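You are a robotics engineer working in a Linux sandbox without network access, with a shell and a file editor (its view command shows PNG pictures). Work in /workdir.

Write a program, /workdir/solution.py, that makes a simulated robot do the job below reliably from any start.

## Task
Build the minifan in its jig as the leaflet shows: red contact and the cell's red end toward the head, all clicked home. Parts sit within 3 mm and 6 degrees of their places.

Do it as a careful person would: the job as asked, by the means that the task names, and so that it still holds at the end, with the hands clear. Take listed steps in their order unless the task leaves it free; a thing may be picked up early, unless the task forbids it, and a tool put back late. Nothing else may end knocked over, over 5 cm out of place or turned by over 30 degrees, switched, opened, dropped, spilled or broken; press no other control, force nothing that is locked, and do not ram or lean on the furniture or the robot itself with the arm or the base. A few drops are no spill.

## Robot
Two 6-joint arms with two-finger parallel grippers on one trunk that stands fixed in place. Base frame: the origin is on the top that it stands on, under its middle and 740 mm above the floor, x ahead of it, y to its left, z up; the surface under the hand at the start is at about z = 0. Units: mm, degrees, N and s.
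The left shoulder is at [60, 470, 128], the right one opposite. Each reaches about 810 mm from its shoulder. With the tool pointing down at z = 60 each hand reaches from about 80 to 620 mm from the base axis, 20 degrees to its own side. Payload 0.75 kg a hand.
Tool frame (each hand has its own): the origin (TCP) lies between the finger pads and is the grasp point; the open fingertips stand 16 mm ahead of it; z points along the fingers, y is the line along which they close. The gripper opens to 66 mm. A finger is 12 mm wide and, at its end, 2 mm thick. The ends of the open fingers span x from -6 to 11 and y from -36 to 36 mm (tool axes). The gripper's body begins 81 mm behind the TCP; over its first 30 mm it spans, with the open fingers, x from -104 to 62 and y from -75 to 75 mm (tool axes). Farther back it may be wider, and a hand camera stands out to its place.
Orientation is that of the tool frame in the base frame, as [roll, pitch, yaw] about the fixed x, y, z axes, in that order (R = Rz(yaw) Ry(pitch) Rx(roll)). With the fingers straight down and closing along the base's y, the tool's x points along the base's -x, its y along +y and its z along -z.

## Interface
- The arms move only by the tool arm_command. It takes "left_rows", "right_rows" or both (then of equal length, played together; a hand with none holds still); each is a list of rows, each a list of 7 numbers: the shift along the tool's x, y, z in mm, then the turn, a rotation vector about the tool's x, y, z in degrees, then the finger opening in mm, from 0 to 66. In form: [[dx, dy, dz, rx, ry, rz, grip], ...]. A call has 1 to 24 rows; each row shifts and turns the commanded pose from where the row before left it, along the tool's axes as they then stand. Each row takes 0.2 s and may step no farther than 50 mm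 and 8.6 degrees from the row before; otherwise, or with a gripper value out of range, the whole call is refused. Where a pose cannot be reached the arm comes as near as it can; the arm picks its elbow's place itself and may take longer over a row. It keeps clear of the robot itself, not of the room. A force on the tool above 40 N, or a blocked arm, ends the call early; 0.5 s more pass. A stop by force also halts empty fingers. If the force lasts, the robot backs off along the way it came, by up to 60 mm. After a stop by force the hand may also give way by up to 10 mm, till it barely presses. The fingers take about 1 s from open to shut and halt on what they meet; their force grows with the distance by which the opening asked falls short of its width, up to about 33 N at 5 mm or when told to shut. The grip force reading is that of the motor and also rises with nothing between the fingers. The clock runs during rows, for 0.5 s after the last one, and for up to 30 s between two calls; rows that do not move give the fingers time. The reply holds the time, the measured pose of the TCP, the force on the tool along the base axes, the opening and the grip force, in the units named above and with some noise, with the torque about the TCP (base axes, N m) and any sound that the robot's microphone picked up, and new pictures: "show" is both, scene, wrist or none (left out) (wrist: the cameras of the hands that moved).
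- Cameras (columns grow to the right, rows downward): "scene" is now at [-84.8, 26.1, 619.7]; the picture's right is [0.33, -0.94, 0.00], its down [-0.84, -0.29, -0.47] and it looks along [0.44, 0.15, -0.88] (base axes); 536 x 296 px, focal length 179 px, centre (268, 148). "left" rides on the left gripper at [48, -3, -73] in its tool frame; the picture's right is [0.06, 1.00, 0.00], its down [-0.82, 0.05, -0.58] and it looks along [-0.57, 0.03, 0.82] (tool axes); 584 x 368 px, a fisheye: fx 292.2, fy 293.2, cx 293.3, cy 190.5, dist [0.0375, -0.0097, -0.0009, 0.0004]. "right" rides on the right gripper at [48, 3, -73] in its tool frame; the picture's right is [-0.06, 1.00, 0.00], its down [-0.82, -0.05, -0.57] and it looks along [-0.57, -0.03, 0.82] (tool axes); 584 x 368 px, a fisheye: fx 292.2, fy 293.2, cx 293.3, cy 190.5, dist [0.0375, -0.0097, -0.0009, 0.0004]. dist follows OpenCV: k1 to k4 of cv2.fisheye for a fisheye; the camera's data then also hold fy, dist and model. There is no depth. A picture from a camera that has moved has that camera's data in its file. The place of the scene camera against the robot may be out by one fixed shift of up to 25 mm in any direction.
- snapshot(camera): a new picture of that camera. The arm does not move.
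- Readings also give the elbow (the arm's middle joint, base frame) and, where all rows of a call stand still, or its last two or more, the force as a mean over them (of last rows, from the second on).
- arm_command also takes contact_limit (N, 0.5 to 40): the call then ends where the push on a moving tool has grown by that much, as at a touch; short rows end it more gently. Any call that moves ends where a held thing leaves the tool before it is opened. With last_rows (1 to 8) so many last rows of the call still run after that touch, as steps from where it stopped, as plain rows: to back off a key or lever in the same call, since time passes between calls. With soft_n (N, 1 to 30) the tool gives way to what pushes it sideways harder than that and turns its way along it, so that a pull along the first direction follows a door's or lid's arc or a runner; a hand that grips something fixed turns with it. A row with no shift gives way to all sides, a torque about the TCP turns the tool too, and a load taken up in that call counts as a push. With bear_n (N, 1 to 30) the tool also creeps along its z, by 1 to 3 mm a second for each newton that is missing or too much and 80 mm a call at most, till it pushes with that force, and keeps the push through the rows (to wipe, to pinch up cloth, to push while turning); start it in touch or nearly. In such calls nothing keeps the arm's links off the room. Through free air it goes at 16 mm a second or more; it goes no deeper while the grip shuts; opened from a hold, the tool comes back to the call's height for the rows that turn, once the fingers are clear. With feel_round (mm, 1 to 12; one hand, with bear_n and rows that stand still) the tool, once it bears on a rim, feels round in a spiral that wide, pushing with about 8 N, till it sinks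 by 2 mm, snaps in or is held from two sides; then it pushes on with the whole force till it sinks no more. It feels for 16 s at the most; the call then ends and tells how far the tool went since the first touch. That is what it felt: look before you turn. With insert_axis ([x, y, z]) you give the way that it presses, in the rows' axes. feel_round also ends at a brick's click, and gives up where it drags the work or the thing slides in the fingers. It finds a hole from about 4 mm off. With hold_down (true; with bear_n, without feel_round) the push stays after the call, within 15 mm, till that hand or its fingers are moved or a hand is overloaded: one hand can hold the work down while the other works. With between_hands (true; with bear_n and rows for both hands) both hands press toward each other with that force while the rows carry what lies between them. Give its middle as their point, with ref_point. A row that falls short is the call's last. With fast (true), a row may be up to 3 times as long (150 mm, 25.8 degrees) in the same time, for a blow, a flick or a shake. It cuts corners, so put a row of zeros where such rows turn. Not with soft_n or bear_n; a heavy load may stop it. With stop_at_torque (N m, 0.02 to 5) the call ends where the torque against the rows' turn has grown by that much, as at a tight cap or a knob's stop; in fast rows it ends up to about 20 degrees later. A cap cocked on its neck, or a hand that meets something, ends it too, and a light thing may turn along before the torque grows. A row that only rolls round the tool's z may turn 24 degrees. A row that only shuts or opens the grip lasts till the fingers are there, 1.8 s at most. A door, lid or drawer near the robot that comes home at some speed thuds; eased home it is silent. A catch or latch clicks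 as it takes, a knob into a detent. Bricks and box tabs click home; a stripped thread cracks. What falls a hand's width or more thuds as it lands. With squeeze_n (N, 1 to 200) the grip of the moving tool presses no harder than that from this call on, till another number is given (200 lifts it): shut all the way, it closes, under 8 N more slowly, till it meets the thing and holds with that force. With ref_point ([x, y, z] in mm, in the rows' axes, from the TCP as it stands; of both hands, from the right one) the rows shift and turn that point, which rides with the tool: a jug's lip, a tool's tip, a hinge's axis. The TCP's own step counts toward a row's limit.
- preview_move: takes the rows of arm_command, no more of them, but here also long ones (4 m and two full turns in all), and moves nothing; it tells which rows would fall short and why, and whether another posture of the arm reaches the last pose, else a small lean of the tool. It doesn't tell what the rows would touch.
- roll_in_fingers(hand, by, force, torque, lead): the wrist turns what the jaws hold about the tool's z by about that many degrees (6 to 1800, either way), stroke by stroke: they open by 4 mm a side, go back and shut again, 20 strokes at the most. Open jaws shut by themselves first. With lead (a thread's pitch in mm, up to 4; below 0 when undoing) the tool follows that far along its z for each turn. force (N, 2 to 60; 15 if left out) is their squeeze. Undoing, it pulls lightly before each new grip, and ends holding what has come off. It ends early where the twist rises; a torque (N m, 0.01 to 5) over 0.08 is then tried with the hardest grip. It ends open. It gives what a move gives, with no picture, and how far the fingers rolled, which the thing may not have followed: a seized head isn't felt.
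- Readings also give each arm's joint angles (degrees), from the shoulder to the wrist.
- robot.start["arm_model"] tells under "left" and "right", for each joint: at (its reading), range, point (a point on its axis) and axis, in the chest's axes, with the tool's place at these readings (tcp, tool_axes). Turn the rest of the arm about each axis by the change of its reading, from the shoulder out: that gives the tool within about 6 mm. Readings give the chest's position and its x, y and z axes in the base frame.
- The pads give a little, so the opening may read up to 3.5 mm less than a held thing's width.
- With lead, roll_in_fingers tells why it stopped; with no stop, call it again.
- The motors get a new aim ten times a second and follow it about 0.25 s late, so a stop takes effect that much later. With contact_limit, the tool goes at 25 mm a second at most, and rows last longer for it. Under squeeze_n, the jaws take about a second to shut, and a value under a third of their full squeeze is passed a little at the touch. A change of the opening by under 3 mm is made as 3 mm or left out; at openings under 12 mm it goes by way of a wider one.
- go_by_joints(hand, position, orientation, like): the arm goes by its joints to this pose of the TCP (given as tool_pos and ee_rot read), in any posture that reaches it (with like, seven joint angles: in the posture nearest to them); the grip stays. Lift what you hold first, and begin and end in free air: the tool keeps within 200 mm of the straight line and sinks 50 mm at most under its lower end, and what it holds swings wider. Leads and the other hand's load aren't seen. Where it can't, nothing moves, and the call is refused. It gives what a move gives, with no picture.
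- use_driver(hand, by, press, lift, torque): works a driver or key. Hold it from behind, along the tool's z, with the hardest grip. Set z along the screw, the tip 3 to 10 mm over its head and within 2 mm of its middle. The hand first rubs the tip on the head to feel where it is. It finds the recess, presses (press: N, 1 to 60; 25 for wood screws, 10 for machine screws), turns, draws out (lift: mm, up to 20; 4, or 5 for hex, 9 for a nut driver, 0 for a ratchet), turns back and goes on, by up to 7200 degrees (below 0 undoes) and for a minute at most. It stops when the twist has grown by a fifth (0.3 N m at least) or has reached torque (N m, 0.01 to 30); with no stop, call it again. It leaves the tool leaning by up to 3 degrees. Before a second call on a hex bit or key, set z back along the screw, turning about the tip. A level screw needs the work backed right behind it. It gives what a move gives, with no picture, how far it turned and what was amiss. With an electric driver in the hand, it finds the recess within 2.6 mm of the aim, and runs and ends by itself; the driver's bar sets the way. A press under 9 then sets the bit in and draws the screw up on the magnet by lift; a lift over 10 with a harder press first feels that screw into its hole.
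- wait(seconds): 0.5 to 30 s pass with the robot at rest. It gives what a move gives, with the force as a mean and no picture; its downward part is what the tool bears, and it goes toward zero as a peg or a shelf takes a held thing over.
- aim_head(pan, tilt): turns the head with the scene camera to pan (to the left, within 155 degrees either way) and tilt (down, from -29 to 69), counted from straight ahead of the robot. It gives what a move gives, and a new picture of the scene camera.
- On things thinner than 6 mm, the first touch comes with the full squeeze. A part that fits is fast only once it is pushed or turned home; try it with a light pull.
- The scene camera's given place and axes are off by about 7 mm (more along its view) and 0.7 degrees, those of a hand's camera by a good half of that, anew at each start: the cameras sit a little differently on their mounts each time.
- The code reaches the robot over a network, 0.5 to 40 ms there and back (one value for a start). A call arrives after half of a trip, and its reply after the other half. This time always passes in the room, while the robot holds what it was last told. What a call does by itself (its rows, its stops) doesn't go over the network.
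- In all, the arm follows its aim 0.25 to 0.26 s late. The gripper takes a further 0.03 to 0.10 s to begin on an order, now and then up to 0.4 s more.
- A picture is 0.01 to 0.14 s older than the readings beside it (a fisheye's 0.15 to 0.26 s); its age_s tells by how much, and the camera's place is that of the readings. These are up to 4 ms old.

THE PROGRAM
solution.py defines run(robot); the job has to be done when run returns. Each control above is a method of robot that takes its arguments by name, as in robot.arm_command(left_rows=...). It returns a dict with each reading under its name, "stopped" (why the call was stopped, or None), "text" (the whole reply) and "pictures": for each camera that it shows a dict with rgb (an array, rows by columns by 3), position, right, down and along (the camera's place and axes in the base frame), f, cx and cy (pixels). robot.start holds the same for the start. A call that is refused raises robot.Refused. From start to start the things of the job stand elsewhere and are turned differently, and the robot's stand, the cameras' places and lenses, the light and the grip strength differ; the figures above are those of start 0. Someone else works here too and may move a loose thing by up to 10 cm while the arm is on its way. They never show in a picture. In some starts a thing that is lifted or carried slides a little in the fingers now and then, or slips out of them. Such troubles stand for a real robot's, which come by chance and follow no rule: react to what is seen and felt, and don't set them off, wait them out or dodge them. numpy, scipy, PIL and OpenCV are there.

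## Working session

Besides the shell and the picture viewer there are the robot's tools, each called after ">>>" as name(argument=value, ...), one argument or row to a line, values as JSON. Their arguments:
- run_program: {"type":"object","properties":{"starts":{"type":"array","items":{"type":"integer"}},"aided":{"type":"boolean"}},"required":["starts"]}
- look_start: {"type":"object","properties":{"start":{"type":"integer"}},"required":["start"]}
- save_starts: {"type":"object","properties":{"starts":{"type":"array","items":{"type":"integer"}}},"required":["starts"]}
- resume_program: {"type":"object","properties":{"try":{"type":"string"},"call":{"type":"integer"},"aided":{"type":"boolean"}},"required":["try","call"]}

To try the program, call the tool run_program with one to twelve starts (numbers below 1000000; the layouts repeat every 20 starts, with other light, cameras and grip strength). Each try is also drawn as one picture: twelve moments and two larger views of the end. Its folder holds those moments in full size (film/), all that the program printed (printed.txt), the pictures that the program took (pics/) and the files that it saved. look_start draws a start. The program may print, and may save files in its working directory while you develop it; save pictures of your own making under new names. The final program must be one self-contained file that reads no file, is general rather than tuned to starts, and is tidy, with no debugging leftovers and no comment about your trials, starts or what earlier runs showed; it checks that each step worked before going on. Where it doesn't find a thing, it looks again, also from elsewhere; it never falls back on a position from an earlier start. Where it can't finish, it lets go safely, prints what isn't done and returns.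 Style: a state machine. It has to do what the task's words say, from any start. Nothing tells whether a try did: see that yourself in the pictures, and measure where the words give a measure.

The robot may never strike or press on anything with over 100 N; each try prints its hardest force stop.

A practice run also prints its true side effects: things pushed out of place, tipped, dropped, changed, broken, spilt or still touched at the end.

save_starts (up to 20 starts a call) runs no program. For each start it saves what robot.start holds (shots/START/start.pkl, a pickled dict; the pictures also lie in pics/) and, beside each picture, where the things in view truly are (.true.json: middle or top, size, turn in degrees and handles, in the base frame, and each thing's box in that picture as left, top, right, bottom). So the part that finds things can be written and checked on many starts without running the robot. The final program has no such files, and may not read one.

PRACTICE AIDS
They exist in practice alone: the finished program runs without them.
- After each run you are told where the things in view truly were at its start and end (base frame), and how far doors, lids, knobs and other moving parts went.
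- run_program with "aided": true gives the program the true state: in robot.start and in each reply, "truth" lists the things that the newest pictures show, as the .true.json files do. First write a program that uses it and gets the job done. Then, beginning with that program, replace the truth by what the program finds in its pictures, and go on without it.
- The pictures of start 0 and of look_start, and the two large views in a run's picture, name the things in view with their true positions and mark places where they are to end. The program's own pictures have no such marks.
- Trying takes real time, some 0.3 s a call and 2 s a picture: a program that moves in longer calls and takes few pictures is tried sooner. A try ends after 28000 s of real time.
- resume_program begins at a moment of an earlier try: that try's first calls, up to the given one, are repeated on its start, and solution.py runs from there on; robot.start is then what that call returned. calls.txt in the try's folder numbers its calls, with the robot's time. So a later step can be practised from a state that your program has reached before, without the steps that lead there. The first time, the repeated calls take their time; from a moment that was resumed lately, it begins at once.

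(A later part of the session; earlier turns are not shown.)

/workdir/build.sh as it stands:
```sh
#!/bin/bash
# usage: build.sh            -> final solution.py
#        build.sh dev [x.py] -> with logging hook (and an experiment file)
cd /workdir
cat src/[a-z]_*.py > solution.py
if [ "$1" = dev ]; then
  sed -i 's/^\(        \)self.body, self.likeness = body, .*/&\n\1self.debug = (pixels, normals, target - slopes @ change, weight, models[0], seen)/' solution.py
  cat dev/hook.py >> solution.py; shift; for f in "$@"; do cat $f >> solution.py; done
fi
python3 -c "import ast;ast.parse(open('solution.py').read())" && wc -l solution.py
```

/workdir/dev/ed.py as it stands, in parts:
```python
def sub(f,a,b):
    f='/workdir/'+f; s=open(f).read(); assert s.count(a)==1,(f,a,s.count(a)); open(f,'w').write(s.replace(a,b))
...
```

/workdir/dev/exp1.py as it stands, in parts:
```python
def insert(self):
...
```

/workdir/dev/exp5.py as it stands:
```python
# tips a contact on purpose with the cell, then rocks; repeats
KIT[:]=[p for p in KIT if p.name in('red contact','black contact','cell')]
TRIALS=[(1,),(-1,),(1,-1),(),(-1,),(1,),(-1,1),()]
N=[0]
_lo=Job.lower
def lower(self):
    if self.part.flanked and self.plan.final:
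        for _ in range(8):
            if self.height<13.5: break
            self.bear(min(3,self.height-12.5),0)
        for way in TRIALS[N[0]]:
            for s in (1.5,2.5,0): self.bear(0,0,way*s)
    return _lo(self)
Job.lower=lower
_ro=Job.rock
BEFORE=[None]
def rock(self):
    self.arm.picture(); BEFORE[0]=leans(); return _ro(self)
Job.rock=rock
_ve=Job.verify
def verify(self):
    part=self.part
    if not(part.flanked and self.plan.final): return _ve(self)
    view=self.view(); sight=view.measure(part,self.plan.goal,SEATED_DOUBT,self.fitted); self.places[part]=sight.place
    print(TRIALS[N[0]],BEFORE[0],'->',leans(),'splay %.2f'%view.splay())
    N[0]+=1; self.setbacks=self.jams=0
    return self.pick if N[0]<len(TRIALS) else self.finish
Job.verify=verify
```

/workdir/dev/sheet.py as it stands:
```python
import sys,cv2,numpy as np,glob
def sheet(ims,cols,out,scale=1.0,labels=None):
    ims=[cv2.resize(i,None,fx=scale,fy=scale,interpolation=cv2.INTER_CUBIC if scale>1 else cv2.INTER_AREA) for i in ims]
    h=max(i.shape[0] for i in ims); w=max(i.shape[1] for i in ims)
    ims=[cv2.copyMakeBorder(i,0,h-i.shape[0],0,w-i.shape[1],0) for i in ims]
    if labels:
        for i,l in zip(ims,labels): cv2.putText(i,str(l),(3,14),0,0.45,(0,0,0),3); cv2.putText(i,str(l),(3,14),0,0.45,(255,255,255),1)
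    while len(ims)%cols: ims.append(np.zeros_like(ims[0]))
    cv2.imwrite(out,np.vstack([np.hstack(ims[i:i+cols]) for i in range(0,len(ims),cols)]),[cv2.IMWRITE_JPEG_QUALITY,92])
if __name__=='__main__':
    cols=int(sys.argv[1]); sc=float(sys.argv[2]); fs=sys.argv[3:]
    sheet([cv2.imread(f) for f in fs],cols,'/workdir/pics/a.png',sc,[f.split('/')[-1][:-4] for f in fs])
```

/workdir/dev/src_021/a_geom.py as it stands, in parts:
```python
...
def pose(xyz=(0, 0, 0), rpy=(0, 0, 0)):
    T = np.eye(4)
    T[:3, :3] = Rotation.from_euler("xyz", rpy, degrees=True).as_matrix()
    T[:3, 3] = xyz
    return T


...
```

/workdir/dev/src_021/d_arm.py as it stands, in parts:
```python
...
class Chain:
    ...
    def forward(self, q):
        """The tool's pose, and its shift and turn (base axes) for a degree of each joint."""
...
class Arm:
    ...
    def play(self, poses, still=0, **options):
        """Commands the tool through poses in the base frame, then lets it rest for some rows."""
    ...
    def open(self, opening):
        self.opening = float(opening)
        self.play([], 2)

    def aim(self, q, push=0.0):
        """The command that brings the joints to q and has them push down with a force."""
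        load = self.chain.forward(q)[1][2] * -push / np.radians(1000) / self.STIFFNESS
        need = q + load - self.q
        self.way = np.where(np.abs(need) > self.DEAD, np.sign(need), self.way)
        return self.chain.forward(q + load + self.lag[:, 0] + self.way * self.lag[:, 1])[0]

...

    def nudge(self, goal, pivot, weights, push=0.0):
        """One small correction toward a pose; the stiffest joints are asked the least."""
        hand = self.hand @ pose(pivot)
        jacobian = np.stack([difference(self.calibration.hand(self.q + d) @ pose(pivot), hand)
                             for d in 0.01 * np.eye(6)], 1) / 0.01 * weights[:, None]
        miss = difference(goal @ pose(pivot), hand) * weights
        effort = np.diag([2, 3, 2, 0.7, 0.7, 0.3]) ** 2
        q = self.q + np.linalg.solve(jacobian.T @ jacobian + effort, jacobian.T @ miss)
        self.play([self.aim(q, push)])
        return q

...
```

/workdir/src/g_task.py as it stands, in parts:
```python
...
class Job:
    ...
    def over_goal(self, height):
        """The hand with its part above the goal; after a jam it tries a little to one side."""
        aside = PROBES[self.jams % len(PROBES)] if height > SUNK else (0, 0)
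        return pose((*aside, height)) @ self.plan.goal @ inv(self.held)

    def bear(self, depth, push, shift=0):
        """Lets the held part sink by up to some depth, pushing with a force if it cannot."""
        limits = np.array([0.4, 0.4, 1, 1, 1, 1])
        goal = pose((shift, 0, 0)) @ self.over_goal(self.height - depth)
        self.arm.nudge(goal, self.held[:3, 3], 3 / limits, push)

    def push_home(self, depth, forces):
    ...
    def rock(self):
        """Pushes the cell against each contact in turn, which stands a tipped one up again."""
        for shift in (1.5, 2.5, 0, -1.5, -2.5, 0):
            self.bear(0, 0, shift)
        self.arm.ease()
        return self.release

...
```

>>> run_program(
  starts=[120,142,121,122],
  aided=true,
)

```text
start 120: the program ran to its end; ended at 725 s after 520 calls; force stops 0; side effects: none; picture: runs/022_start120/film.png
truly, at the start (base frame, mm): small motor middle [360.0, 195.0, 34.0], turned -90.0 degrees; circuit board middle [275.0, 195.0, 29.0], turned -90.0 degrees; red contact plate middle [330.0, -50.0, 30.0], turned -90.0 degrees; black contact plate middle [330.0, -130.0, 30.0], turned -90.0 degrees; battery cell middle [445.0, -230.0, 30.0], turned -90.0 degrees; strap eye middle [310.0, -220.0, 28.0], turned -90.0 degrees; motor clamp middle [350.0, 275.0, 29.0], turned -90.0 degrees; fan rotor middle [463.0, 228.0, 29.0], turned -90.0 degrees; fan grille middle [453.0, 365.0, 40.0], turned -90.0 degrees; grille centre cap middle [335.0, 360.0, 27.0], turned -90.0 degrees; push button middle [270.0, 275.0, 27.0], turned -90.0 degrees; switch cover middle [470.0, -45.0, 31.0], turned -90.0 degrees; battery lid middle [447.0, -137.0, 31.0], turned -90.0 degrees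; minifan shell middle [384.0, 75.0, 29.0], turned -90.0 degrees; minifan jig board middle [375.0, 75.0, 14.0], turned -90.0 degrees; minifan leaflet middle [646.0, 78.0, 133.0], turned -90.0 degrees
truly, at the end (base frame, mm): small motor middle [360.0, 195.0, 34.0], turned -90.0 degrees; circuit board middle [275.0, 195.0, 29.0], turned -90.0 degrees; red contact plate middle [357.0, 74.0, 32.0], turned -90.0 degrees; black contact plate middle [286.0, 75.0, 32.0], turned -90.0 degrees; battery cell middle [310.0, 78.0, 42.0], turned -84.0 degrees; strap eye middle [310.0, -220.0, 28.0], turned -90.0 degrees; motor clamp middle [350.0, 275.0, 29.0], turned -90.0 degrees; fan rotor middle [463.0, 228.0, 29.0], turned -90.0 degrees; fan grille middle [453.0, 365.0, 40.0], turned -90.0 degrees; grille centre cap middle [335.0, 360.0, 27.0], turned -90.0 degrees; push button middle [270.0, 275.0, 27.0], turned -90.0 degrees; switch cover middle [470.0, -45.0, 31.0], turned -90.0 degrees; battery lid middle [447.0, -137.0, 31.0], turned -90.0 degrees; folded yellow t-shirt middle [315.0, -472.0, 31.0], turned -89.0 degrees; folded yellow t-shirt middle [325.0, -468.0, 10.0], turned -91.0 degrees; minifan shell middle [384.0, 75.0, 29.0], turned -90.0 degrees
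(1,) [0, 0] -> [0, 0] splay 0.41
(-1,) [0, 0] -> [0, 0] splay 0.98
Setback: stopped in row 1 (right hand): the held thing left the tool; the commanded pose is now the measured one.
Setback: the cell is not to be seen.
Setback: the cell is not to be seen.
Setback: the cell is not to be seen.
Setback: the cell is not to be seen.
Setback: the cell is not to be seen.
Setback: the cell is not to be seen.
Setback: the cell is not to be seen.
Setback: the cell is not to be seen.
Setback: the cell is not to be seen.
Setback: the cell is not to be seen.
Not fitted: cell.

start 142: the program ran to its end; ended at 419 s after 467 calls; force stops 0; side effects: none; picture: runs/022_start142/film.png
truly, at the start (base frame, mm): small motor middle [360.0, 145.0, 34.0], turned -90.0 degrees; circuit board middle [275.0, 145.0, 29.0], turned -90.0 degrees; red contact plate middle [330.0, -100.0, 30.0], turned -90.0 degrees; black contact plate middle [330.0, -180.0, 30.0], turned -90.0 degrees; battery cell middle [445.0, -280.0, 30.0], turned -90.0 degrees; strap eye middle [310.0, -270.0, 28.0], turned -90.0 degrees; motor clamp middle [350.0, 225.0, 29.0], turned -90.0 degrees; fan rotor middle [463.0, 178.0, 29.0], turned -90.0 degrees; fan grille middle [453.0, 315.0, 40.0], turned -90.0 degrees; grille centre cap middle [335.0, 310.0, 27.0], turned -90.0 degrees; push button middle [270.0, 225.0, 27.0], turned -90.0 degrees; switch cover middle [470.0, -95.0, 31.0], turned -90.0 degrees; battery lid middle [447.0, -187.0, 31.0], turned -90.0 degrees; minifan shell middle [384.0, 25.0, 29.0], turned -90.0 degrees; minifan jig board middle [375.0, 25.0, 14.0], turned -90.0 degrees; minifan leaflet middle [640.0, 25.0, 133.0], turned -90.0 degrees
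truly, at the end (base frame, mm): small motor middle [360.0, 145.0, 34.0], turned -90.0 degrees; circuit board middle [275.0, 145.0, 29.0], turned -90.0 degrees; red contact plate middle [358.0, 25.0, 32.0], turned -90.0 degrees; black contact plate middle [288.0, 25.0, 32.0], turned -90.0 degrees; battery cell middle [322.0, 26.0, 32.0], turned -90.0 degrees; strap eye middle [310.0, -270.0, 28.0], turned -90.0 degrees; motor clamp middle [350.0, 225.0, 29.0], turned -90.0 degrees; fan rotor middle [463.0, 178.0, 29.0], turned -90.0 degrees; fan grille middle [453.0, 315.0, 40.0], turned -90.0 degrees; grille centre cap middle [335.0, 310.0, 27.0], turned -90.0 degrees; push button middle [270.0, 225.0, 27.0], turned -90.0 degrees; switch cover middle [470.0, -95.0, 31.0], turned -90.0 degrees; battery lid middle [447.0, -187.0, 31.0], turned -90.0 degrees; folded yellow t-shirt middle [315.0, -522.0, 31.0], turned -89.0 degrees; folded yellow t-shirt middle [325.0, -518.0, 10.0], turned -91.0 degrees
(1,) [0, 0] -> [0, 0] splay 1.39
(-1,) [0, 0] -> [0, 0] splay 0.84
(1, -1) [0, 0] -> [0, 0] splay 1.27
() [0, 0] -> [0, 0] splay 1.35
(-1,) [0, 0] -> [0, 0] splay 1.24
(1,) [0, 0] -> [0, 0] splay 0.87
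(-1, 1) [0, 0] -> [0, 0] splay 0.99
() [0, 0] -> [0, 0] splay 0.78
The minifan is built.

start 121: the program ran to its end; ended at 453 s after 479 calls; force stops 0; side effects: none; picture: runs/022_start121/film.png
truly, at the start (base frame, mm): small motor middle [360.0, 195.0, 34.0], turned -90.0 degrees; circuit board middle [275.0, 195.0, 29.0], turned -90.0 degrees; red contact plate middle [330.0, -50.0, 30.0], turned -90.0 degrees; black contact plate middle [330.0, -130.0, 30.0], turned -90.0 degrees; battery cell middle [445.0, -230.0, 30.0], turned -90.0 degrees; strap eye middle [310.0, -220.0, 28.0], turned -90.0 degrees; motor clamp middle [350.0, 275.0, 29.0], turned -90.0 degrees; fan rotor middle [463.0, 228.0, 29.0], turned -90.0 degrees; fan grille middle [453.0, 365.0, 40.0], turned -90.0 degrees; grille centre cap middle [335.0, 360.0, 27.0], turned -90.0 degrees; push button middle [270.0, 275.0, 27.0], turned -90.0 degrees; switch cover middle [470.0, -45.0, 31.0], turned -90.0 degrees; battery lid middle [447.0, -137.0, 31.0], turned -90.0 degrees; minifan shell middle [384.0, 75.0, 29.0], turned -90.0 degrees; minifan jig board middle [375.0, 75.0, 14.0], turned -90.0 degrees; minifan leaflet middle [640.0, 57.0, 133.0], turned -90.0 degrees
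truly, at the end (base frame, mm): small motor middle [360.0, 195.0, 34.0], turned -90.0 degrees; circuit board middle [275.0, 195.0, 29.0], turned -90.0 degrees; red contact plate middle [357.0, 75.0, 32.0], turned -90.0 degrees; black contact plate middle [287.0, 75.0, 32.0], turned -90.0 degrees; battery cell middle [322.0, 76.0, 32.0], turned -90.0 degrees; strap eye middle [310.0, -220.0, 28.0], turned -90.0 degrees; motor clamp middle [350.0, 275.0, 29.0], turned -90.0 degrees; fan rotor middle [463.0, 228.0, 29.0], turned -90.0 degrees; fan grille middle [453.0, 365.0, 40.0], turned -90.0 degrees; grille centre cap middle [335.0, 360.0, 27.0], turned -90.0 degrees; push button middle [270.0, 275.0, 27.0], turned -90.0 degrees; switch cover middle [470.0, -45.0, 31.0], turned -90.0 degrees; battery lid middle [447.0, -137.0, 31.0], turned -90.0 degrees; folded yellow t-shirt middle [315.0, -472.0, 31.0], turned -89.0 degrees; folded yellow t-shirt middle [325.0, -468.0, 10.0], turned -91.0 degrees; minifan shell middle [384.0, 76.0, 29.0], turned -90.0 degrees
Setback: the red contact does not go in.
Setback: the red contact does not go in.
(1,) [0, 0] -> [0, 0] splay 1.30
(-1,) [11, 0] -> [4, 0] splay 1.83
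(1, -1) [0, 0] -> [0, 0] splay 1.34
() [0, 0] -> [0, 0] splay 1.40
(-1,) [0, 0] -> [0, 0] splay 1.38
(1,) [0, 0] -> [0, 0] splay 1.35
(-1, 1) [0, 0] -> [0, 0] splay 0.68
() [0, 0] -> [0, 0] splay 1.24
The minifan is built.

start 122: the program ran to its end; ended at 425 s after 462 calls; force stops 0; side effects: none; picture: runs/022_start122/film.png
truly, at the start (base frame, mm): small motor middle [360.0, 145.0, 34.0], turned -90.0 degrees; circuit board middle [275.0, 145.0, 29.0], turned -90.0 degrees; red contact plate middle [330.0, -100.0, 30.0], turned -90.0 degrees; black contact plate middle [330.0, -180.0, 30.0], turned -90.0 degrees; battery cell middle [445.0, -280.0, 30.0], turned -90.0 degrees; strap eye middle [310.0, -270.0, 28.0], turned -90.0 degrees; motor clamp middle [350.0, 225.0, 29.0], turned -90.0 degrees; fan rotor middle [463.0, 178.0, 29.0], turned -90.0 degrees; fan grille middle [453.0, 315.0, 40.0], turned -90.0 degrees; grille centre cap middle [335.0, 310.0, 27.0], turned -90.0 degrees; push button middle [270.0, 225.0, 27.0], turned -90.0 degrees; switch cover middle [470.0, -95.0, 31.0], turned -90.0 degrees; battery lid middle [447.0, -187.0, 31.0], turned -90.0 degrees; minifan shell middle [384.0, 25.0, 29.0], turned -90.0 degrees; minifan jig board middle [375.0, 25.0, 14.0], turned -90.0 degrees; minifan leaflet middle [640.0, 25.0, 133.0], turned -90.0 degrees
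truly, at the end (base frame, mm): small motor middle [360.0, 145.0, 34.0], turned -90.0 degrees; circuit board middle [275.0, 145.0, 29.0], turned -90.0 degrees; red contact plate middle [358.0, 25.0, 32.0], turned -90.0 degrees; black contact plate middle [287.0, 25.0, 32.0], turned -90.0 degrees; battery cell middle [323.0, 25.0, 32.0], turned -90.0 degrees; strap eye middle [310.0, -270.0, 28.0], turned -90.0 degrees; motor clamp middle [350.0, 225.0, 29.0], turned -90.0 degrees; fan rotor middle [463.0, 178.0, 29.0], turned -90.0 degrees; fan grille middle [453.0, 315.0, 40.0], turned -90.0 degrees; grille centre cap middle [335.0, 310.0, 27.0], turned -90.0 degrees; push button middle [270.0, 225.0, 27.0], turned -90.0 degrees; switch cover middle [470.0, -95.0, 31.0], turned -90.0 degrees; battery lid middle [447.0, -187.0, 31.0], turned -90.0 degrees; folded yellow t-shirt middle [315.0, -522.0, 31.0], turned -89.0 degrees; folded yellow t-shirt middle [325.0, -518.0, 10.0], turned -91.0 degrees
(1,) [0, 0] -> [0, 0] splay 1.48
(-1,) [0, 8] -> [0, 8] splay 2.84
(1, -1) [8, 0] -> [0, 0] splay 1.25
() [0, 0] -> [0, 0] splay 1.26
(-1,) [0, 8] -> [0, 0] splay 1.54
(1,) [0, 0] -> [0, 0] splay 1.39
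(-1, 1) [0, 0] -> [0, 0] splay 0.79
() [0, 0] -> [0, 0] splay 1.13
The minifan is built.
```

```bash
cd /workdir; grep -n -B14 -A12 "left the tool" runs/022_start120/log.txt | cut -c1-230 | head -60; echo; grep -B22 "splay 2.84" runs/022_start122/log.txt | cut -c1-200;  grep -B26 "splay 1.83" runs/022_start121/log.txt | cut -c1-200
```

```text
205- 204.7 #180 verify cell
206- 205.4 #181    see jig 0.84/1111 dhand [-0.3  -0.19 -1.24 -0.11  0.01  0.19] cell 0.74/162 d [ 0.48 -0.94  0.44  0.34 -0.47 -0.05] at [-124.     -0.89    3.04    0.34   -0.47   -0.05] TRUE [-124   -1] z3 yaw0 tilt0
207- 205.4 #181    splay 0.98 TRUE [0, 0]
208- 205.4 #181 pick cell
209- 207.0 #182    move right [-124.07   -0.94   29.43] miss [-1.95  1.06  0.62  0.05  0.03  0.19] q [  69.   52.   41.  -18.   83. -106.]
210- 207.8 #183    settle True 1 [-1.96  1.1   0.62  0.05  0.03  0.19] -> [-0.12  0.29  0.68  0.03  0.02  0.19]
211- 208.5 #184    see jig 0.85/1216 dhand [ 0.09  0.1   0.82 -0.02 -0.04  0.04] cell 0.75/164 d [-0.06 -0.04 -0.01  0.   -0.01  0.34] at [-124.06   -0.93    3.03    0.34   -0.48    0.29] TRUE [-124   -1] z3 yaw0 tilt0
212- 209.6 #185    move right [-124.13   -0.98   13.03] miss [ 0.01 -0.67 -2.97 -0.16  0.03 -0.14] q [  70.   52.   43.  -18.   81. -106.]
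213- 209.6 #185    settle True 0 [ 0.   -0.73 -2.98 -0.16  0.03 -0.14] -> [ 0.   -0.73 -2.98 -0.16  0.03 -0.14]
214- 210.3 #186    see jig 0.83/1198 dhand [-0.12  0.07  0.08  0.   -0.   -0.02] cell 0.77/193 d [ 0.01  0.02 -0.01  0.   -0.01 -0.12] at [-124.05   -0.91    3.02    0.34   -0.48    0.17] TRUE [-124   -1] z3 yaw0 tilt0
215- 212.0 #188    settle True 2 [-0.08 -0.55 -4.45 -0.07  0.03 -0.21] -> [-0.12  0.68  0.23  0.01 -0.1   0.  ]
216- 214.4 #190    move right [-124.1    -1.33   23.12] miss [ 1.19  0.47  2.84 -0.11  0.11  0.21] q [  70.   52.   43.  -18.   81. -105.]
217- 214.4 #190 carry cell
218- 215.4 #191    move right [-125.27   -1.8    68.5 ] miss [ 0.73 -0.77 -0.73  0.02  0.17  0.14] q [  70.   52.   34.  -18.   90. -108.]
219: 216.6 #192    !! stopped in row 1 (right hand): the held thing left the tool; the commanded pose is now the measured one {'stopped in row 1 (right hand)': 'the held thing left the tool; the commanded pose is now the measured 
220: 216.6 #192 STOPPED stopped in row 1 (right hand): the held thing left the tool; the commanded pose is now the measured one
221- 216.6 #192 recover cell
222- 217.9 #193 find_part cell
223- 224.6 #195    move right [-217.45  -49.01  174.  ] miss [ 1.06  1.92 -3.47 -0.29 -0.4  -0.06] q [ 69.  42.  29.   2. 113.  71.]
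224- 225.3 #196    see jig 0.94/992 dhand [ 0.2   0.42  0.06 -0.04 -0.01 -0.07]
225- 225.3 #196    search {}
226- 226.7 #197    move right [-161.    -71.34  174.  ] miss [-1.35  1.06 -0.28 -0.31 -0.29  0.11] q [ 62.  43.  26.   2. 114.  64.]
227- 227.4 #198    see jig 0.84/878 dhand [-0.16  0.05 -0.1   0.07 -0.02  0.  ]
228- 227.4 #198    search {}
229- 229.2 #199    move right [-121.25 -188.    174.  ] miss [ 1.1  -0.82 -0.02 -0.41 -0.24  0.19] q [51. 19. 68.  2. 97. 53.]
230- 229.9 #200    see jig 0.85/1205 dhand [ 0.13  0.09 -0.08  0.02 -0.01 -0.  ]
231- 229.9 #200    search {}
232- 231.3 #201    move right [ -41.25 -188.    174.  ] miss [ 2.07  0.99  2.48 -0.06 -0.47  0.25] q [ 44.  33.  46.   2. 106.  46.]

 179.7 #172       bear 3.0 0 0.0 off [ 0.35 -1.05 16.83 -0.06 -0.09  0.18] F [-0.2  0.5  2. ]
 180.4 #173       bear 3.0 0 0.0 off [ 0.43 -1.34 13.01 -0.16  0.01  0.06] F [0.2 0.8 1.6]
 181.1 #174       bear 0.0 0 -1.5 off [-0.79 -1.79 11.5  -0.25  0.11  0.03] F [1.  0.2 1.2]
 181.8 #175       bear 0.0 0 -2.5 off [-2.01 -1.93  9.19 -0.25  0.2  -0.07] F [1.6 1.3 1.6]
 182.6 #176       bear 0.0 0 0.0 off [-0.51  0.46  8.57  0.04 -0.01 -0.09] F [-2.9 -5.6 -0.3]
 183.3 #177       bear 3.0 0 0.0 off [-0.14  0.13  3.58 -0.15 -0.11 -0.04] F [0.2 0.6 1.8]
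 184.1 #178       bear 2.6 0 0.0 off [-0.36  0.06  1.07 -0.25 -0.01 -0.17] F [-2.6 -4.3  4.5]
 184.1 #178 press cell
 184.8 #179       bear 0.5 2 0.0 off [-0.12  0.47  0.77 -0.15 -0.12 -0.25] F [-1.4 -2.5  6.5]
 185.5 #180       bear 0.5 4 0.0 off [-0.12  0.47  0.77 -0.15 -0.12 -0.25] F [-2.3 -1.1  9.9]
 186.2 #181       bear 0.5 6 0.0 off [-0.16  0.51  0.66 -0.34 -0.01 -0.2 ] F [-3.1 -6.9  9.7]
 186.9 #182 rock cell
 188.6 #184       bear 0.0 0 1.5 off [ 0.58  0.53  0.67 -0.25 -0.11 -0.27] F [2.2 6.3 1.5]
 189.3 #185       bear 0.0 0 2.5 off [ 0.68  0.55  0.77 -0.24 -0.11 -0.17] F [-0.4  1.3 -1.3]
 190.0 #186       bear 0.0 0 0.0 off [ 0.68  0.55  0.87 -0.24 -0.11 -0.17] F [ 1.   2.3 -0.7]
 190.7 #187       bear 0.0 0 -1.5 off [ 0.34  0.24  0.76 -0.24 -0.01 -0.27] F [3.5 7.  0.4]
 191.4 #188       bear 0.0 0 -2.5 off [ 0.14  0.14  0.76 -0.24 -0.01 -0.27] F [3.7 6.9 0.7]
 192.1 #189       bear 0.0 0 0.0 off [-0.06  0.14  0.76 -0.24 -0.01 -0.27] F [1.3 7.9 1.8]
 192.9 #190 release cell
 195.1 #192    move right [-126.1     0.19   31.74] miss [-0.81 -0.87  3.23  0.37 -0.02  0.08] q [  68.   41.   60.  -14.   73. -108.]
 195.1 #192 verify cell
 195.8 #193    see jig 0.79/943 dhand [ 0.09 -0.47 -0.26 -0.05 -0.03  0.12] cell 0.68/145 d [-0.02  0.06  0.46 -0.03 -0.55 -1.29] at [-124.49    0.06    3.06   -0.03   -0.55   -1.29] TRUE [-125    0] 
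 195.8 #193    splay 2.84 TRUE [0, 8]
 214.4 #199 lower cell
 215.1 #200       bear 3.0 0 0.0 off [ 0.56  0.49 17.6   0.43 -0.2   0.3 ] F [-2.7 -8.8 -0.6]
 215.8 #201       bear 3.0 0 0.0 off [-0.67 -0.3  12.59  0.05  0.1   0.2 ] F [-2.7 -6.6 -0.9]
 216.6 #202       bear 0.0 0 -1.5 off [-0.91 -0.55 11.96 -0.04  0.21  0.17] F [-1.  -2.8 -0.2]
 217.3 #203       bear 0.0 0 -2.5 off [-1.24 -1.19  9.01 -0.62  0.32  0.01] F [-3.2 -9.4 -0.8]
 218.0 #204       bear 0.0 0 0.0 off [-0.7  -1.56  5.46 -0.81  0.42  0.16] F [-3.6 -8.7 -0.3]
 218.7 #205       bear 3.0 0 0.0 off [ 0.84  0.97  3.89 -0.24  0.21  0.13] F [0.4 0.8 1.2]
 219.4 #206       bear 2.9 0 0.0 off [ 1.07  0.74  2.9  -0.34  0.11  0.21] F [-3.2 -6.9  1.3]
 220.2 #207       bear 1.9 0 0.0 off [ 1.07  0.74  2.8  -0.34  0.11  0.21] F [-3.3 -7.   1.7]
 220.9 #208       bear 1.8 2 0.0 off [ 1.07  0.74  2.7  -0.34  0.11  0.21] F [1.3 2.5 4.6]
 221.6 #209       bear 1.7 4 0.0 off [ 0.36  0.98  0.38 -0.53  0.11  0.36] F [-1.7 -6.7  3.7]
 221.6 #209 press cell
 222.3 #210       bear 0.5 2 0.0 off [ 0.25  1.1  -0.05 -0.91  0.22  0.04] F [-3.7 -9.   2.7]
 223.1 #211       bear 0.5 4 0.0 off [ 0.29  1.38 -0.29 -1.19  0.43 -0.16] F [-3.5 -9.4  5.4]
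 223.8 #212       bear 0.5 6 0.0 off [ 0.35  1.38 -0.31 -1.19  0.53 -0.16] F [-3.6 -7.2  8.3]
 224.5 #213 rock cell
 226.0 #215       bear 0.0 0 1.5 off [ 2.44  0.3  10.49 -1.48  0.82 -0.18] F [-3.1 -3.7 -1.8]
 226.7 #216       bear 0.0 0 2.5 off [ 2.67  0.55 12.5  -1.39  0.72 -0.16] F [-0.3 -1.  -1.5]
 227.4 #217       bear 0.0 0 0.0 off [ 2.58  0.41 12.3  -1.48  0.72 -0.19] F [ 3.2  9.5 -0.4]
 228.2 #218       bear 0.0 0 -1.5 off [ 0.5  -0.91 10.64 -1.96  0.93 -0.22] F [-0.2  0.8 -2.6]
 229.0 #219       bear 0.0 0 -2.5 off [ 0.43 -0.51 13.75 -1.67  0.83 -0.34] F [ 1.   3.  -0.8]
 229.8 #220       bear 0.0 0 0.0 off [ 0.36  1.38 18.36 -1.29  0.71 -0.25] F [1.8 5.8 0.1]
 230.5 #221 release cell
 232.8 #223    move right [-123.2     2.26   59.09] miss [-0.73 -1.7  -1.61 -0.09 -0.1  -0.39] q [  69.   60.   18.  -13.   96. -111.]
 232.8 #223 verify cell
 233.5 #224    see jig 0.80/791 dhand [-0.09 -1.24 -0.04  0.03  0.09 -0.14] cell 0.76/138 d [-0.14  0.22  0.85 -0.04 -0.77 -0.78] at [-124.57    0.22    3.45   -0.04   -0.77   -0.78] TRUE [-124    0] 
 233.5 #224    splay 1.83 TRUE [4, 0]
```

```bash
cd /workdir
grep -l "left the tool\|has left the hand" runs/*/log.txt runs/*/printed.txt; for f in $(grep -l "left the tool" runs/0{13,14,15,16,18,19,21}*/log.txt); do echo $f; grep -B9 -A12 -m1 "left the tool" $f | cut -c1-200; done
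```

```text
runs/015_start36/log.txt
runs/022_start120/log.txt
runs/015_start36/printed.txt
runs/022_start120/printed.txt
runs/015_start36/log.txt
 471.6 #386    search {'cell': ([-3.1, -305.1], 0)}
 471.6 #386 pick cell
 474.1 #387    move right [  -3.09 -305.13   26.37] miss [ 0.81 -2.39  1.88 -0.   -0.19 -0.23] q [  37.   15.  106.  -15.   44. -136.]
 475.6 #389    settle True 2 [ 0.86 -2.42  1.91 -0.   -0.19 -0.23] -> [ 1.37 -1.02  2.24  0.2  -0.38 -0.06]
 476.4 #390    see jig 0.92/198 dhand [-0.09  0.06  0.39  0.02  0.01  0.04] cell 1.00/250 d [-0.32  0.07 -0.03  0.   -0.01  0.17] at [  -3.4  -305.06   -0.04   -0.     -0.01    0.15] TRUE [  -2 -305] 
 477.4 #391    move right [  -3.41 -305.06    9.96] miss [-2.59 -1.3   0.69 -0.18  0.04 -0.14] q [  36.   17.  107.  -15.   42. -135.]
 478.1 #392    settle True 1 [-2.6  -1.37  0.69 -0.18  0.04 -0.14] -> [-1.31  0.16  1.8   0.3  -0.13 -0.07]
 478.9 #393    see jig 0.88/211 dhand [-0.1   0.07  0.31  0.09  0.06  0.05] cell 1.00/292 d [-0.27  0.03 -0.05 -0.   -0.01 -0.18] at [  -3.67 -305.03   -0.09   -0.     -0.02   -0.03] TRUE [  -2 -305] 
 479.7 #394    settle True 1 [-0.96  0.53  0.16  0.22 -0.31 -0.3 ] -> [-0.39  0.12 -0.38 -0.09 -0.02 -0.21]
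 482.9 #396    !! stopped in row 3 (right hand): the held thing left the tool; the commanded pose is now the measured one {'stopped in row 3 (right hand)': 'the held thing left the tool; the commanded
 482.9 #396 STOPPED stopped in row 3 (right hand): the held thing left the tool; the commanded pose is now the measured one
 482.9 #396 recover cell
 484.0 #397 find_part cell
 484.9 #398    move right [  -3.59 -304.88   60.  ] miss [-1.44  0.85  0.06  0.61  0.38  0.55] q [  37.   12.  104.  -14.   50. -137.]
 491.0 #400    move right [ -85.38 -304.89  174.  ] miss [ 1.19  0.05 -0.03  0.36  0.37 -0.26] q [37.  5. 87.  2. 89. 33.]
 491.7 #401    see jig 0.80/630 dhand [ 0.02  0.    0.09 -0.07 -0.06  0.01]
 491.7 #401    search {'cell': ([-3.3, -304.3], 0)}
 491.7 #401 choose_grasp cell
 491.7 #401 approach cell
 498.7 #403    move right [  -3.31 -304.34   73.5 ] miss [ 1.05  0.55 -0.55  0.39  0.1   0.49] q [  37.   10.  102.  -13.   53. -138.]
 499.4 #404    see jig 0.97/415 dhand [ 0.08 -0.01 -0.17  0.02  0.08 -0.  ] cell 1.00/171 d [-0.23  0.38 -0.01  0.   -0.   -0.06] at [  -3.53 -303.97   -0.01   -0.     -0.     -0.16] TRUE [  -2 -304] 
 499.4 #404    search {'cell': ([-3.5, -304.0], 0)}
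```

```bash
cd /workdir; python3 - <<'E'
import cv2,sys,pickle
sys.path.insert(0,'dev')
from sheet import sheet
ims=[cv2.imread(f'runs/022_start120/v{i:04d}.jpg') for i in (196,198)]
sheet([i[100:650,250:950] for i in ims],2,'pics/a.png',1,[196,198])
log=pickle.load(open('runs/022_start120/log.pkl','rb'))[0]
print([t for t in log[195][2]['truth'] if t['name'] in('battery cell','red contact plate','black contact plate')])
for i in range(187,193): print(i+1,log[i][2]['t'],log[i][2]['right_finger_gap'],log[i][2]['right_gripper_force'],len(log[i][1]['right_rows']))
E
```

```text
[{'name': 'red contact plate', 'centre': [357.0, 74.0, 32.0], 'size': [26.0, 4.0, 17.0], 'yaw': -90.0, 'tilt': 0, 'foot_top_z': [24.0, 41.0]}, {'name': 'black contact plate', 'centre': [286.0, 75.0, 32.0], 'size': [26.0, 4.0, 17.0], 'yaw': -90.0, 'tilt': 9, 'foot_top_z': [23.0, 41.0]}, {'name': 'battery cell', 'centre': [310.0, 78.0, 42.0], 'size': [18.0, 65.0, 18.0], 'yaw': -84.0, 'tilt': 29, 'foot_top_z': [21.0, 63.0]}]
188 212.0 32.5 0.1 1
189 213.5 16.4 32.8 2
190 214.4 16.4 32.8 2
191 215.4 17.7 0.0 2
192 216.6 0.0 22.4 1
193 217.9 20.1 0.0 2
```

View /workdir/pics/a.png

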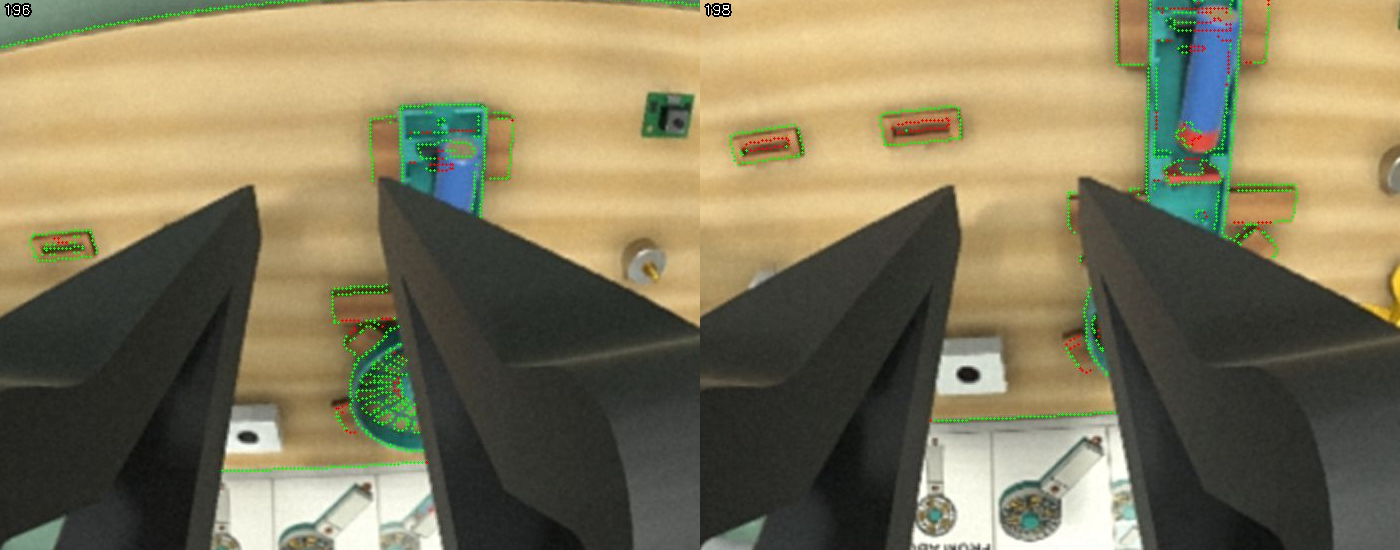

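```bash
cd /workdir/dev; python3 - <<'E'
from ed import *
sub('src/d_arm.py','''    def aim(self, q, push=0.0):
        """The command that brings the joints to q and has them push down with a force."""
        load = self.chain.forward(q)[1][2] * -push / np.radians(1000) / self.STIFFNESS
''','''    def aim(self, q, force=(0, 0, 0)):
        """The command that brings the joints to q and has them push with a force (jig's axes)."""
        force = self.calibration.jig[:3, :3] @ force
        load = force @ self.chain.forward(q)[1][:3] / np.radians(1000) / self.STIFFNESS
''')
sub('src/d_arm.py','''    def nudge(self, goal, pivot, weights, push=0.0):''','''    def nudge(self, goal, pivot, weights, force=(0, 0, 0)):''')
sub('src/d_arm.py','''self.play([self.aim(q, push)])''','''self.play([self.aim(q, force)])''')
sub('src/g_task.py','''    def bear(self, depth, push, shift=0):
        """Lets the held part sink by up to some depth, pushing with a force if it cannot."""
        limits = np.array([0.4, 0.4, 1, 1, 1, 1])
        goal = pose((shift, 0, 0)) @ self.over_goal(self.height - depth)
        self.arm.nudge(goal, self.held[:3, 3], 3 / limits, push)
''','''    def bear(self, depth, push, shove=0):
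        """Lets the held part sink by up to some depth, pushing down and shoving toward the head."""
        limits = np.array([0.4, 0.4, 1, 1, 1, 1])
        goal = self.over_goal(self.height - depth)
        self.arm.nudge(goal, self.held[:3, 3], 3 / limits, (shove, 0, -push))
''')
sub('src/g_task.py','''        for shift in (1.5, 2.5, 0, -1.5, -2.5, 0):
            self.bear(0, 0, shift)
''','''        for shove in (4, 8, 0, -4, -8, 0):
            self.bear(0.5, 2, shove)
''')
sub('dev/exp5.py','''            for s in (1.5,2.5,0): self.bear(0,0,way*s)
''','''            for s in (2,3.5,0):
                self.arm.nudge(pose((way*s,0,0))@self.over_goal(11.5),self.held[:3,3],3/np.array([0.4,0.4,1,1,1,1]))
''')
sub('dev/exp5.py',"TRIALS=[(1,),(-1,),(1,-1),(),(-1,),(1,),(-1,1),()]","TRIALS=[(1,),(-1,)]*5")
E
cd ..; ./build.sh dev dev/exp5.py
```

```text
1659 solution.py
```

>>> run_program(
  starts=[123,142,121,122],
  aided=true,
)

```text
start 123: the program ran to its end; ended at 574 s after 611 calls; force stops 0; side effects: none; picture: runs/023_start123/film.png
truly, at the start (base frame, mm): small motor middle [360.0, 195.0, 34.0], turned -90.0 degrees; circuit board middle [275.0, 195.0, 29.0], turned -90.0 degrees; red contact plate middle [330.0, -50.0, 30.0], turned -90.0 degrees; black contact plate middle [330.0, -130.0, 30.0], turned -90.0 degrees; battery cell middle [445.0, -230.0, 30.0], turned -90.0 degrees; strap eye middle [310.0, -220.0, 28.0], turned -90.0 degrees; motor clamp middle [350.0, 275.0, 29.0], turned -90.0 degrees; fan rotor middle [463.0, 228.0, 29.0], turned -90.0 degrees; fan grille middle [453.0, 365.0, 40.0], turned -90.0 degrees; grille centre cap middle [335.0, 360.0, 27.0], turned -90.0 degrees; push button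 middle [270.0, 275.0, 27.0], turned -90.0 degrees; switch cover middle [470.0, -45.0, 31.0], turned -90.0 degrees; battery lid middle [447.0, -137.0, 31.0], turned -90.0 degrees; minifan shell middle [384.0, 75.0, 29.0], turned -90.0 degrees; minifan jig board middle [375.0, 75.0, 14.0], turned -90.0 degrees; minifan leaflet middle [640.0, 75.0, 133.0], turned -90.0 degrees
truly, at the end (base frame, mm): small motor middle [360.0, 195.0, 34.0], turned -90.0 degrees; circuit board middle [275.0, 195.0, 29.0], turned -90.0 degrees; red contact plate middle [357.0, 75.0, 32.0], turned -90.0 degrees; black contact plate middle [287.0, 75.0, 32.0], turned -90.0 degrees; battery cell middle [321.0, 75.0, 32.0], turned -89.0 degrees; strap eye middle [310.0, -220.0, 28.0], turned -90.0 degrees; motor clamp middle [350.0, 275.0, 29.0], turned -90.0 degrees; fan rotor middle [463.0, 228.0, 29.0], turned -90.0 degrees; fan grille middle [453.0, 365.0, 40.0], turned -90.0 degrees; grille centre cap middle [335.0, 360.0, 27.0], turned -90.0 degrees; push button middle [270.0, 275.0, 27.0], turned -90.0 degrees; switch cover middle [470.0, -45.0, 31.0], turned -90.0 degrees; battery lid middle [447.0, -137.0, 31.0], turned -90.0 degrees; folded yellow t-shirt middle [315.0, -472.0, 31.0], turned -89.0 degrees; folded yellow t-shirt middle [325.0, -468.0, 10.0], turned -91.0 degrees; minifan shell middle [384.0, 75.0, 29.0], turned -90.0 degrees
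(1,) [0, 0] -> [0, 0] splay 1.19
(-1,) [10, 0] -> [0, 0] splay 0.77
(1,) [9, 9] -> [0, 8] splay 2.61
(-1,) [0, 6] -> [0, 0] splay 1.12
(1,) [0, 8] -> [0, 8] splay 2.40
(-1,) [0, 0] -> [0, 0] splay 0.79
(1,) [7, 0] -> [0, 0] splay 1.27
(-1,) [0, 8] -> [0, 0] splay 1.41
(1,) [8, 0] -> [0, 0] splay 1.06
(-1,) [0, 8] -> [0, 0] splay 1.08
The minifan is built.

start 142: the program ran to its end; ended at 545 s after 601 calls; force stops 0; side effects: none; picture: runs/023_start142/film.png
truly, at the start (base frame, mm): small motor middle [360.0, 145.0, 34.0], turned -90.0 degrees; circuit board middle [275.0, 145.0, 29.0], turned -90.0 degrees; red contact plate middle [330.0, -100.0, 30.0], turned -90.0 degrees; black contact plate middle [330.0, -180.0, 30.0], turned -90.0 degrees; battery cell middle [445.0, -280.0, 30.0], turned -90.0 degrees; strap eye middle [310.0, -270.0, 28.0], turned -90.0 degrees; motor clamp middle [350.0, 225.0, 29.0], turned -90.0 degrees; fan rotor middle [463.0, 178.0, 29.0], turned -90.0 degrees; fan grille middle [453.0, 315.0, 40.0], turned -90.0 degrees; grille centre cap middle [335.0, 310.0, 27.0], turned -90.0 degrees; push button middle [270.0, 225.0, 27.0], turned -90.0 degrees; switch cover middle [470.0, -95.0, 31.0], turned -90.0 degrees; battery lid middle [447.0, -187.0, 31.0], turned -90.0 degrees; minifan shell middle [384.0, 25.0, 29.0], turned -90.0 degrees; minifan jig board middle [375.0, 25.0, 14.0], turned -90.0 degrees; minifan leaflet middle [640.0, 25.0, 133.0], turned -90.0 degrees
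truly, at the end (base frame, mm): small motor middle [360.0, 145.0, 34.0], turned -90.0 degrees; circuit board middle [275.0, 145.0, 29.0], turned -90.0 degrees; red contact plate middle [357.0, 24.0, 32.0], turned -90.0 degrees; black contact plate middle [287.0, 24.0, 32.0], turned -90.0 degrees; battery cell middle [321.0, 24.0, 32.0], turned -90.0 degrees; strap eye middle [310.0, -270.0, 28.0], turned -90.0 degrees; motor clamp middle [350.0, 225.0, 29.0], turned -90.0 degrees; fan rotor middle [463.0, 178.0, 29.0], turned -90.0 degrees; fan grille middle [453.0, 315.0, 40.0], turned -90.0 degrees; grille centre cap middle [335.0, 310.0, 27.0], turned -90.0 degrees; push button middle [270.0, 225.0, 27.0], turned -90.0 degrees; switch cover middle [470.0, -95.0, 31.0], turned -90.0 degrees; battery lid middle [447.0, -187.0, 31.0], turned -90.0 degrees; folded yellow t-shirt middle [315.0, -522.0, 31.0], turned -89.0 degrees; folded yellow t-shirt middle [325.0, -518.0, 10.0], turned -91.0 degrees
Setback: the red contact does not go in.
Setback: the black contact does not go in.
(1,) [0, 0] -> [0, 0] splay 0.74
(-1,) [0, 8] -> [0, 8] splay 2.53
(1,) [0, 8] -> [0, 8] splay 2.79
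(-1,) [0, 8] -> [0, 8] splay 2.65
(1,) [0, 8] -> [0, 8] splay 2.71
(-1,) [0, 8] -> [0, 0] splay 1.15
(1,) [0, 0] -> [0, 0] splay 1.02
(-1,) [0, 8] -> [0, 0] splay 0.55
(1,) [8, 0] -> [0, 0] splay 1.40
(-1,) [0, 6] -> [0, 0] splay 1.18
The minifan is built.

start 121: the program ran to its end; ended at 515 s after 555 calls; force stops 0; side effects: none; picture: runs/023_start121/film.png
truly, at the start (base frame, mm): small motor middle [360.0, 195.0, 34.0], turned -90.0 degrees; circuit board middle [275.0, 195.0, 29.0], turned -90.0 degrees; red contact plate middle [330.0, -50.0, 30.0], turned -90.0 degrees; black contact plate middle [330.0, -130.0, 30.0], turned -90.0 degrees; battery cell middle [445.0, -230.0, 30.0], turned -90.0 degrees; strap eye middle [310.0, -220.0, 28.0], turned -90.0 degrees; motor clamp middle [350.0, 275.0, 29.0], turned -90.0 degrees; fan rotor middle [463.0, 228.0, 29.0], turned -90.0 degrees; fan grille middle [453.0, 365.0, 40.0], turned -90.0 degrees; grille centre cap middle [335.0, 360.0, 27.0], turned -90.0 degrees; push button middle [270.0, 275.0, 27.0], turned -90.0 degrees; switch cover middle [470.0, -45.0, 31.0], turned -90.0 degrees; battery lid middle [447.0, -137.0, 31.0], turned -90.0 degrees; minifan shell middle [384.0, 75.0, 29.0], turned -90.0 degrees; minifan jig board middle [375.0, 75.0, 14.0], turned -90.0 degrees; minifan leaflet middle [640.0, 57.0, 133.0], turned -90.0 degrees
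truly, at the end (base frame, mm): small motor middle [360.0, 195.0, 34.0], turned -90.0 degrees; circuit board middle [275.0, 195.0, 29.0], turned -90.0 degrees; red contact plate middle [357.0, 75.0, 32.0], turned -90.0 degrees; black contact plate middle [288.0, 75.0, 32.0], turned -90.0 degrees; battery cell middle [322.0, 74.0, 32.0], turned -90.0 degrees; strap eye middle [310.0, -220.0, 28.0], turned -90.0 degrees; motor clamp middle [350.0, 275.0, 29.0], turned -90.0 degrees; fan rotor middle [463.0, 228.0, 29.0], turned -90.0 degrees; fan grille middle [453.0, 365.0, 40.0], turned -90.0 degrees; grille centre cap middle [335.0, 360.0, 27.0], turned -90.0 degrees; push button middle [270.0, 275.0, 27.0], turned -90.0 degrees; switch cover middle [470.0, -45.0, 31.0], turned -90.0 degrees; battery lid middle [447.0, -137.0, 31.0], turned -90.0 degrees; folded yellow t-shirt middle [315.0, -472.0, 31.0], turned -89.0 degrees; folded yellow t-shirt middle [325.0, -468.0, 10.0], turned -91.0 degrees; minifan shell middle [384.0, 75.0, 29.0], turned -90.0 degrees
(1,) [0, 0] -> [0, 0] splay 1.33
(-1,) [2, 9] -> [0, 0] splay 0.98
(1,) [2, 0] -> [0, 0] splay 1.45
(-1,) [0, 8] -> [0, 8] splay 3.13
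(1,) [0, 0] -> [0, 0] splay 1.28
(-1,) [0, 8] -> [0, 8] splay 2.84
(1,) [0, 0] -> [0, 0] splay 1.46
(-1,) [0, 8] -> [0, 0] splay 1.29
(1,) [0, 0] -> [0, 0] splay 1.13
(-1,) [0, 0] -> [0, 0] splay 1.00
The minifan is built.

start 122: the program ran to its end; ended at 472 s after 515 calls; force stops 0; side effects: none; picture: runs/023_start122/film.png
truly, at the start (base frame, mm): small motor middle [360.0, 145.0, 34.0], turned -90.0 degrees; circuit board middle [275.0, 145.0, 29.0], turned -90.0 degrees; red contact plate middle [330.0, -100.0, 30.0], turned -90.0 degrees; black contact plate middle [330.0, -180.0, 30.0], turned -90.0 degrees; battery cell middle [445.0, -280.0, 30.0], turned -90.0 degrees; strap eye middle [310.0, -270.0, 28.0], turned -90.0 degrees; motor clamp middle [350.0, 225.0, 29.0], turned -90.0 degrees; fan rotor middle [463.0, 178.0, 29.0], turned -90.0 degrees; fan grille middle [453.0, 315.0, 40.0], turned -90.0 degrees; grille centre cap middle [335.0, 310.0, 27.0], turned -90.0 degrees; push button middle [270.0, 225.0, 27.0], turned -90.0 degrees; switch cover middle [470.0, -95.0, 31.0], turned -90.0 degrees; battery lid middle [447.0, -187.0, 31.0], turned -90.0 degrees; minifan shell middle [384.0, 25.0, 29.0], turned -90.0 degrees; minifan jig board middle [375.0, 25.0, 14.0], turned -90.0 degrees; minifan leaflet middle [640.0, 25.0, 133.0], turned -90.0 degrees
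truly, at the end (base frame, mm): small motor middle [360.0, 145.0, 34.0], turned -90.0 degrees; circuit board middle [275.0, 145.0, 29.0], turned -90.0 degrees; red contact plate middle [358.0, 25.0, 32.0], turned -90.0 degrees; black contact plate middle [288.0, 24.0, 32.0], turned -90.0 degrees; battery cell middle [323.0, 25.0, 32.0], turned -90.0 degrees; strap eye middle [310.0, -270.0, 28.0], turned -90.0 degrees; motor clamp middle [350.0, 225.0, 29.0], turned -90.0 degrees; fan rotor middle [463.0, 178.0, 29.0], turned -90.0 degrees; fan grille middle [453.0, 315.0, 40.0], turned -90.0 degrees; grille centre cap middle [335.0, 310.0, 27.0], turned -90.0 degrees; push button middle [270.0, 225.0, 27.0], turned -90.0 degrees; switch cover middle [470.0, -95.0, 31.0], turned -90.0 degrees; battery lid middle [447.0, -187.0, 31.0], turned -90.0 degrees; folded yellow t-shirt middle [315.0, -522.0, 31.0], turned -89.0 degrees; folded yellow t-shirt middle [325.0, -518.0, 10.0], turned -91.0 degrees
(1,) [0, 0] -> [0, 0] splay 1.34
(-1,) [0, 0] -> [0, 0] splay 1.51
(1,) [1, 0] -> [0, 0] splay 1.25
(-1,) [0, 0] -> [0, 0] splay 1.54
(1,) [0, 0] -> [0, 0] splay 1.55
(-1,) [0, 0] -> [0, 0] splay 1.19
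(1,) [8, 0] -> [0, 0] splay 1.43
(-1,) [0, 6] -> [0, 0] splay 1.32
(1,) [0, 0] -> [0, 0] splay 1.35
(-1,) [0, 0] -> [0, 0] splay 0.79
The minifan is built.
```

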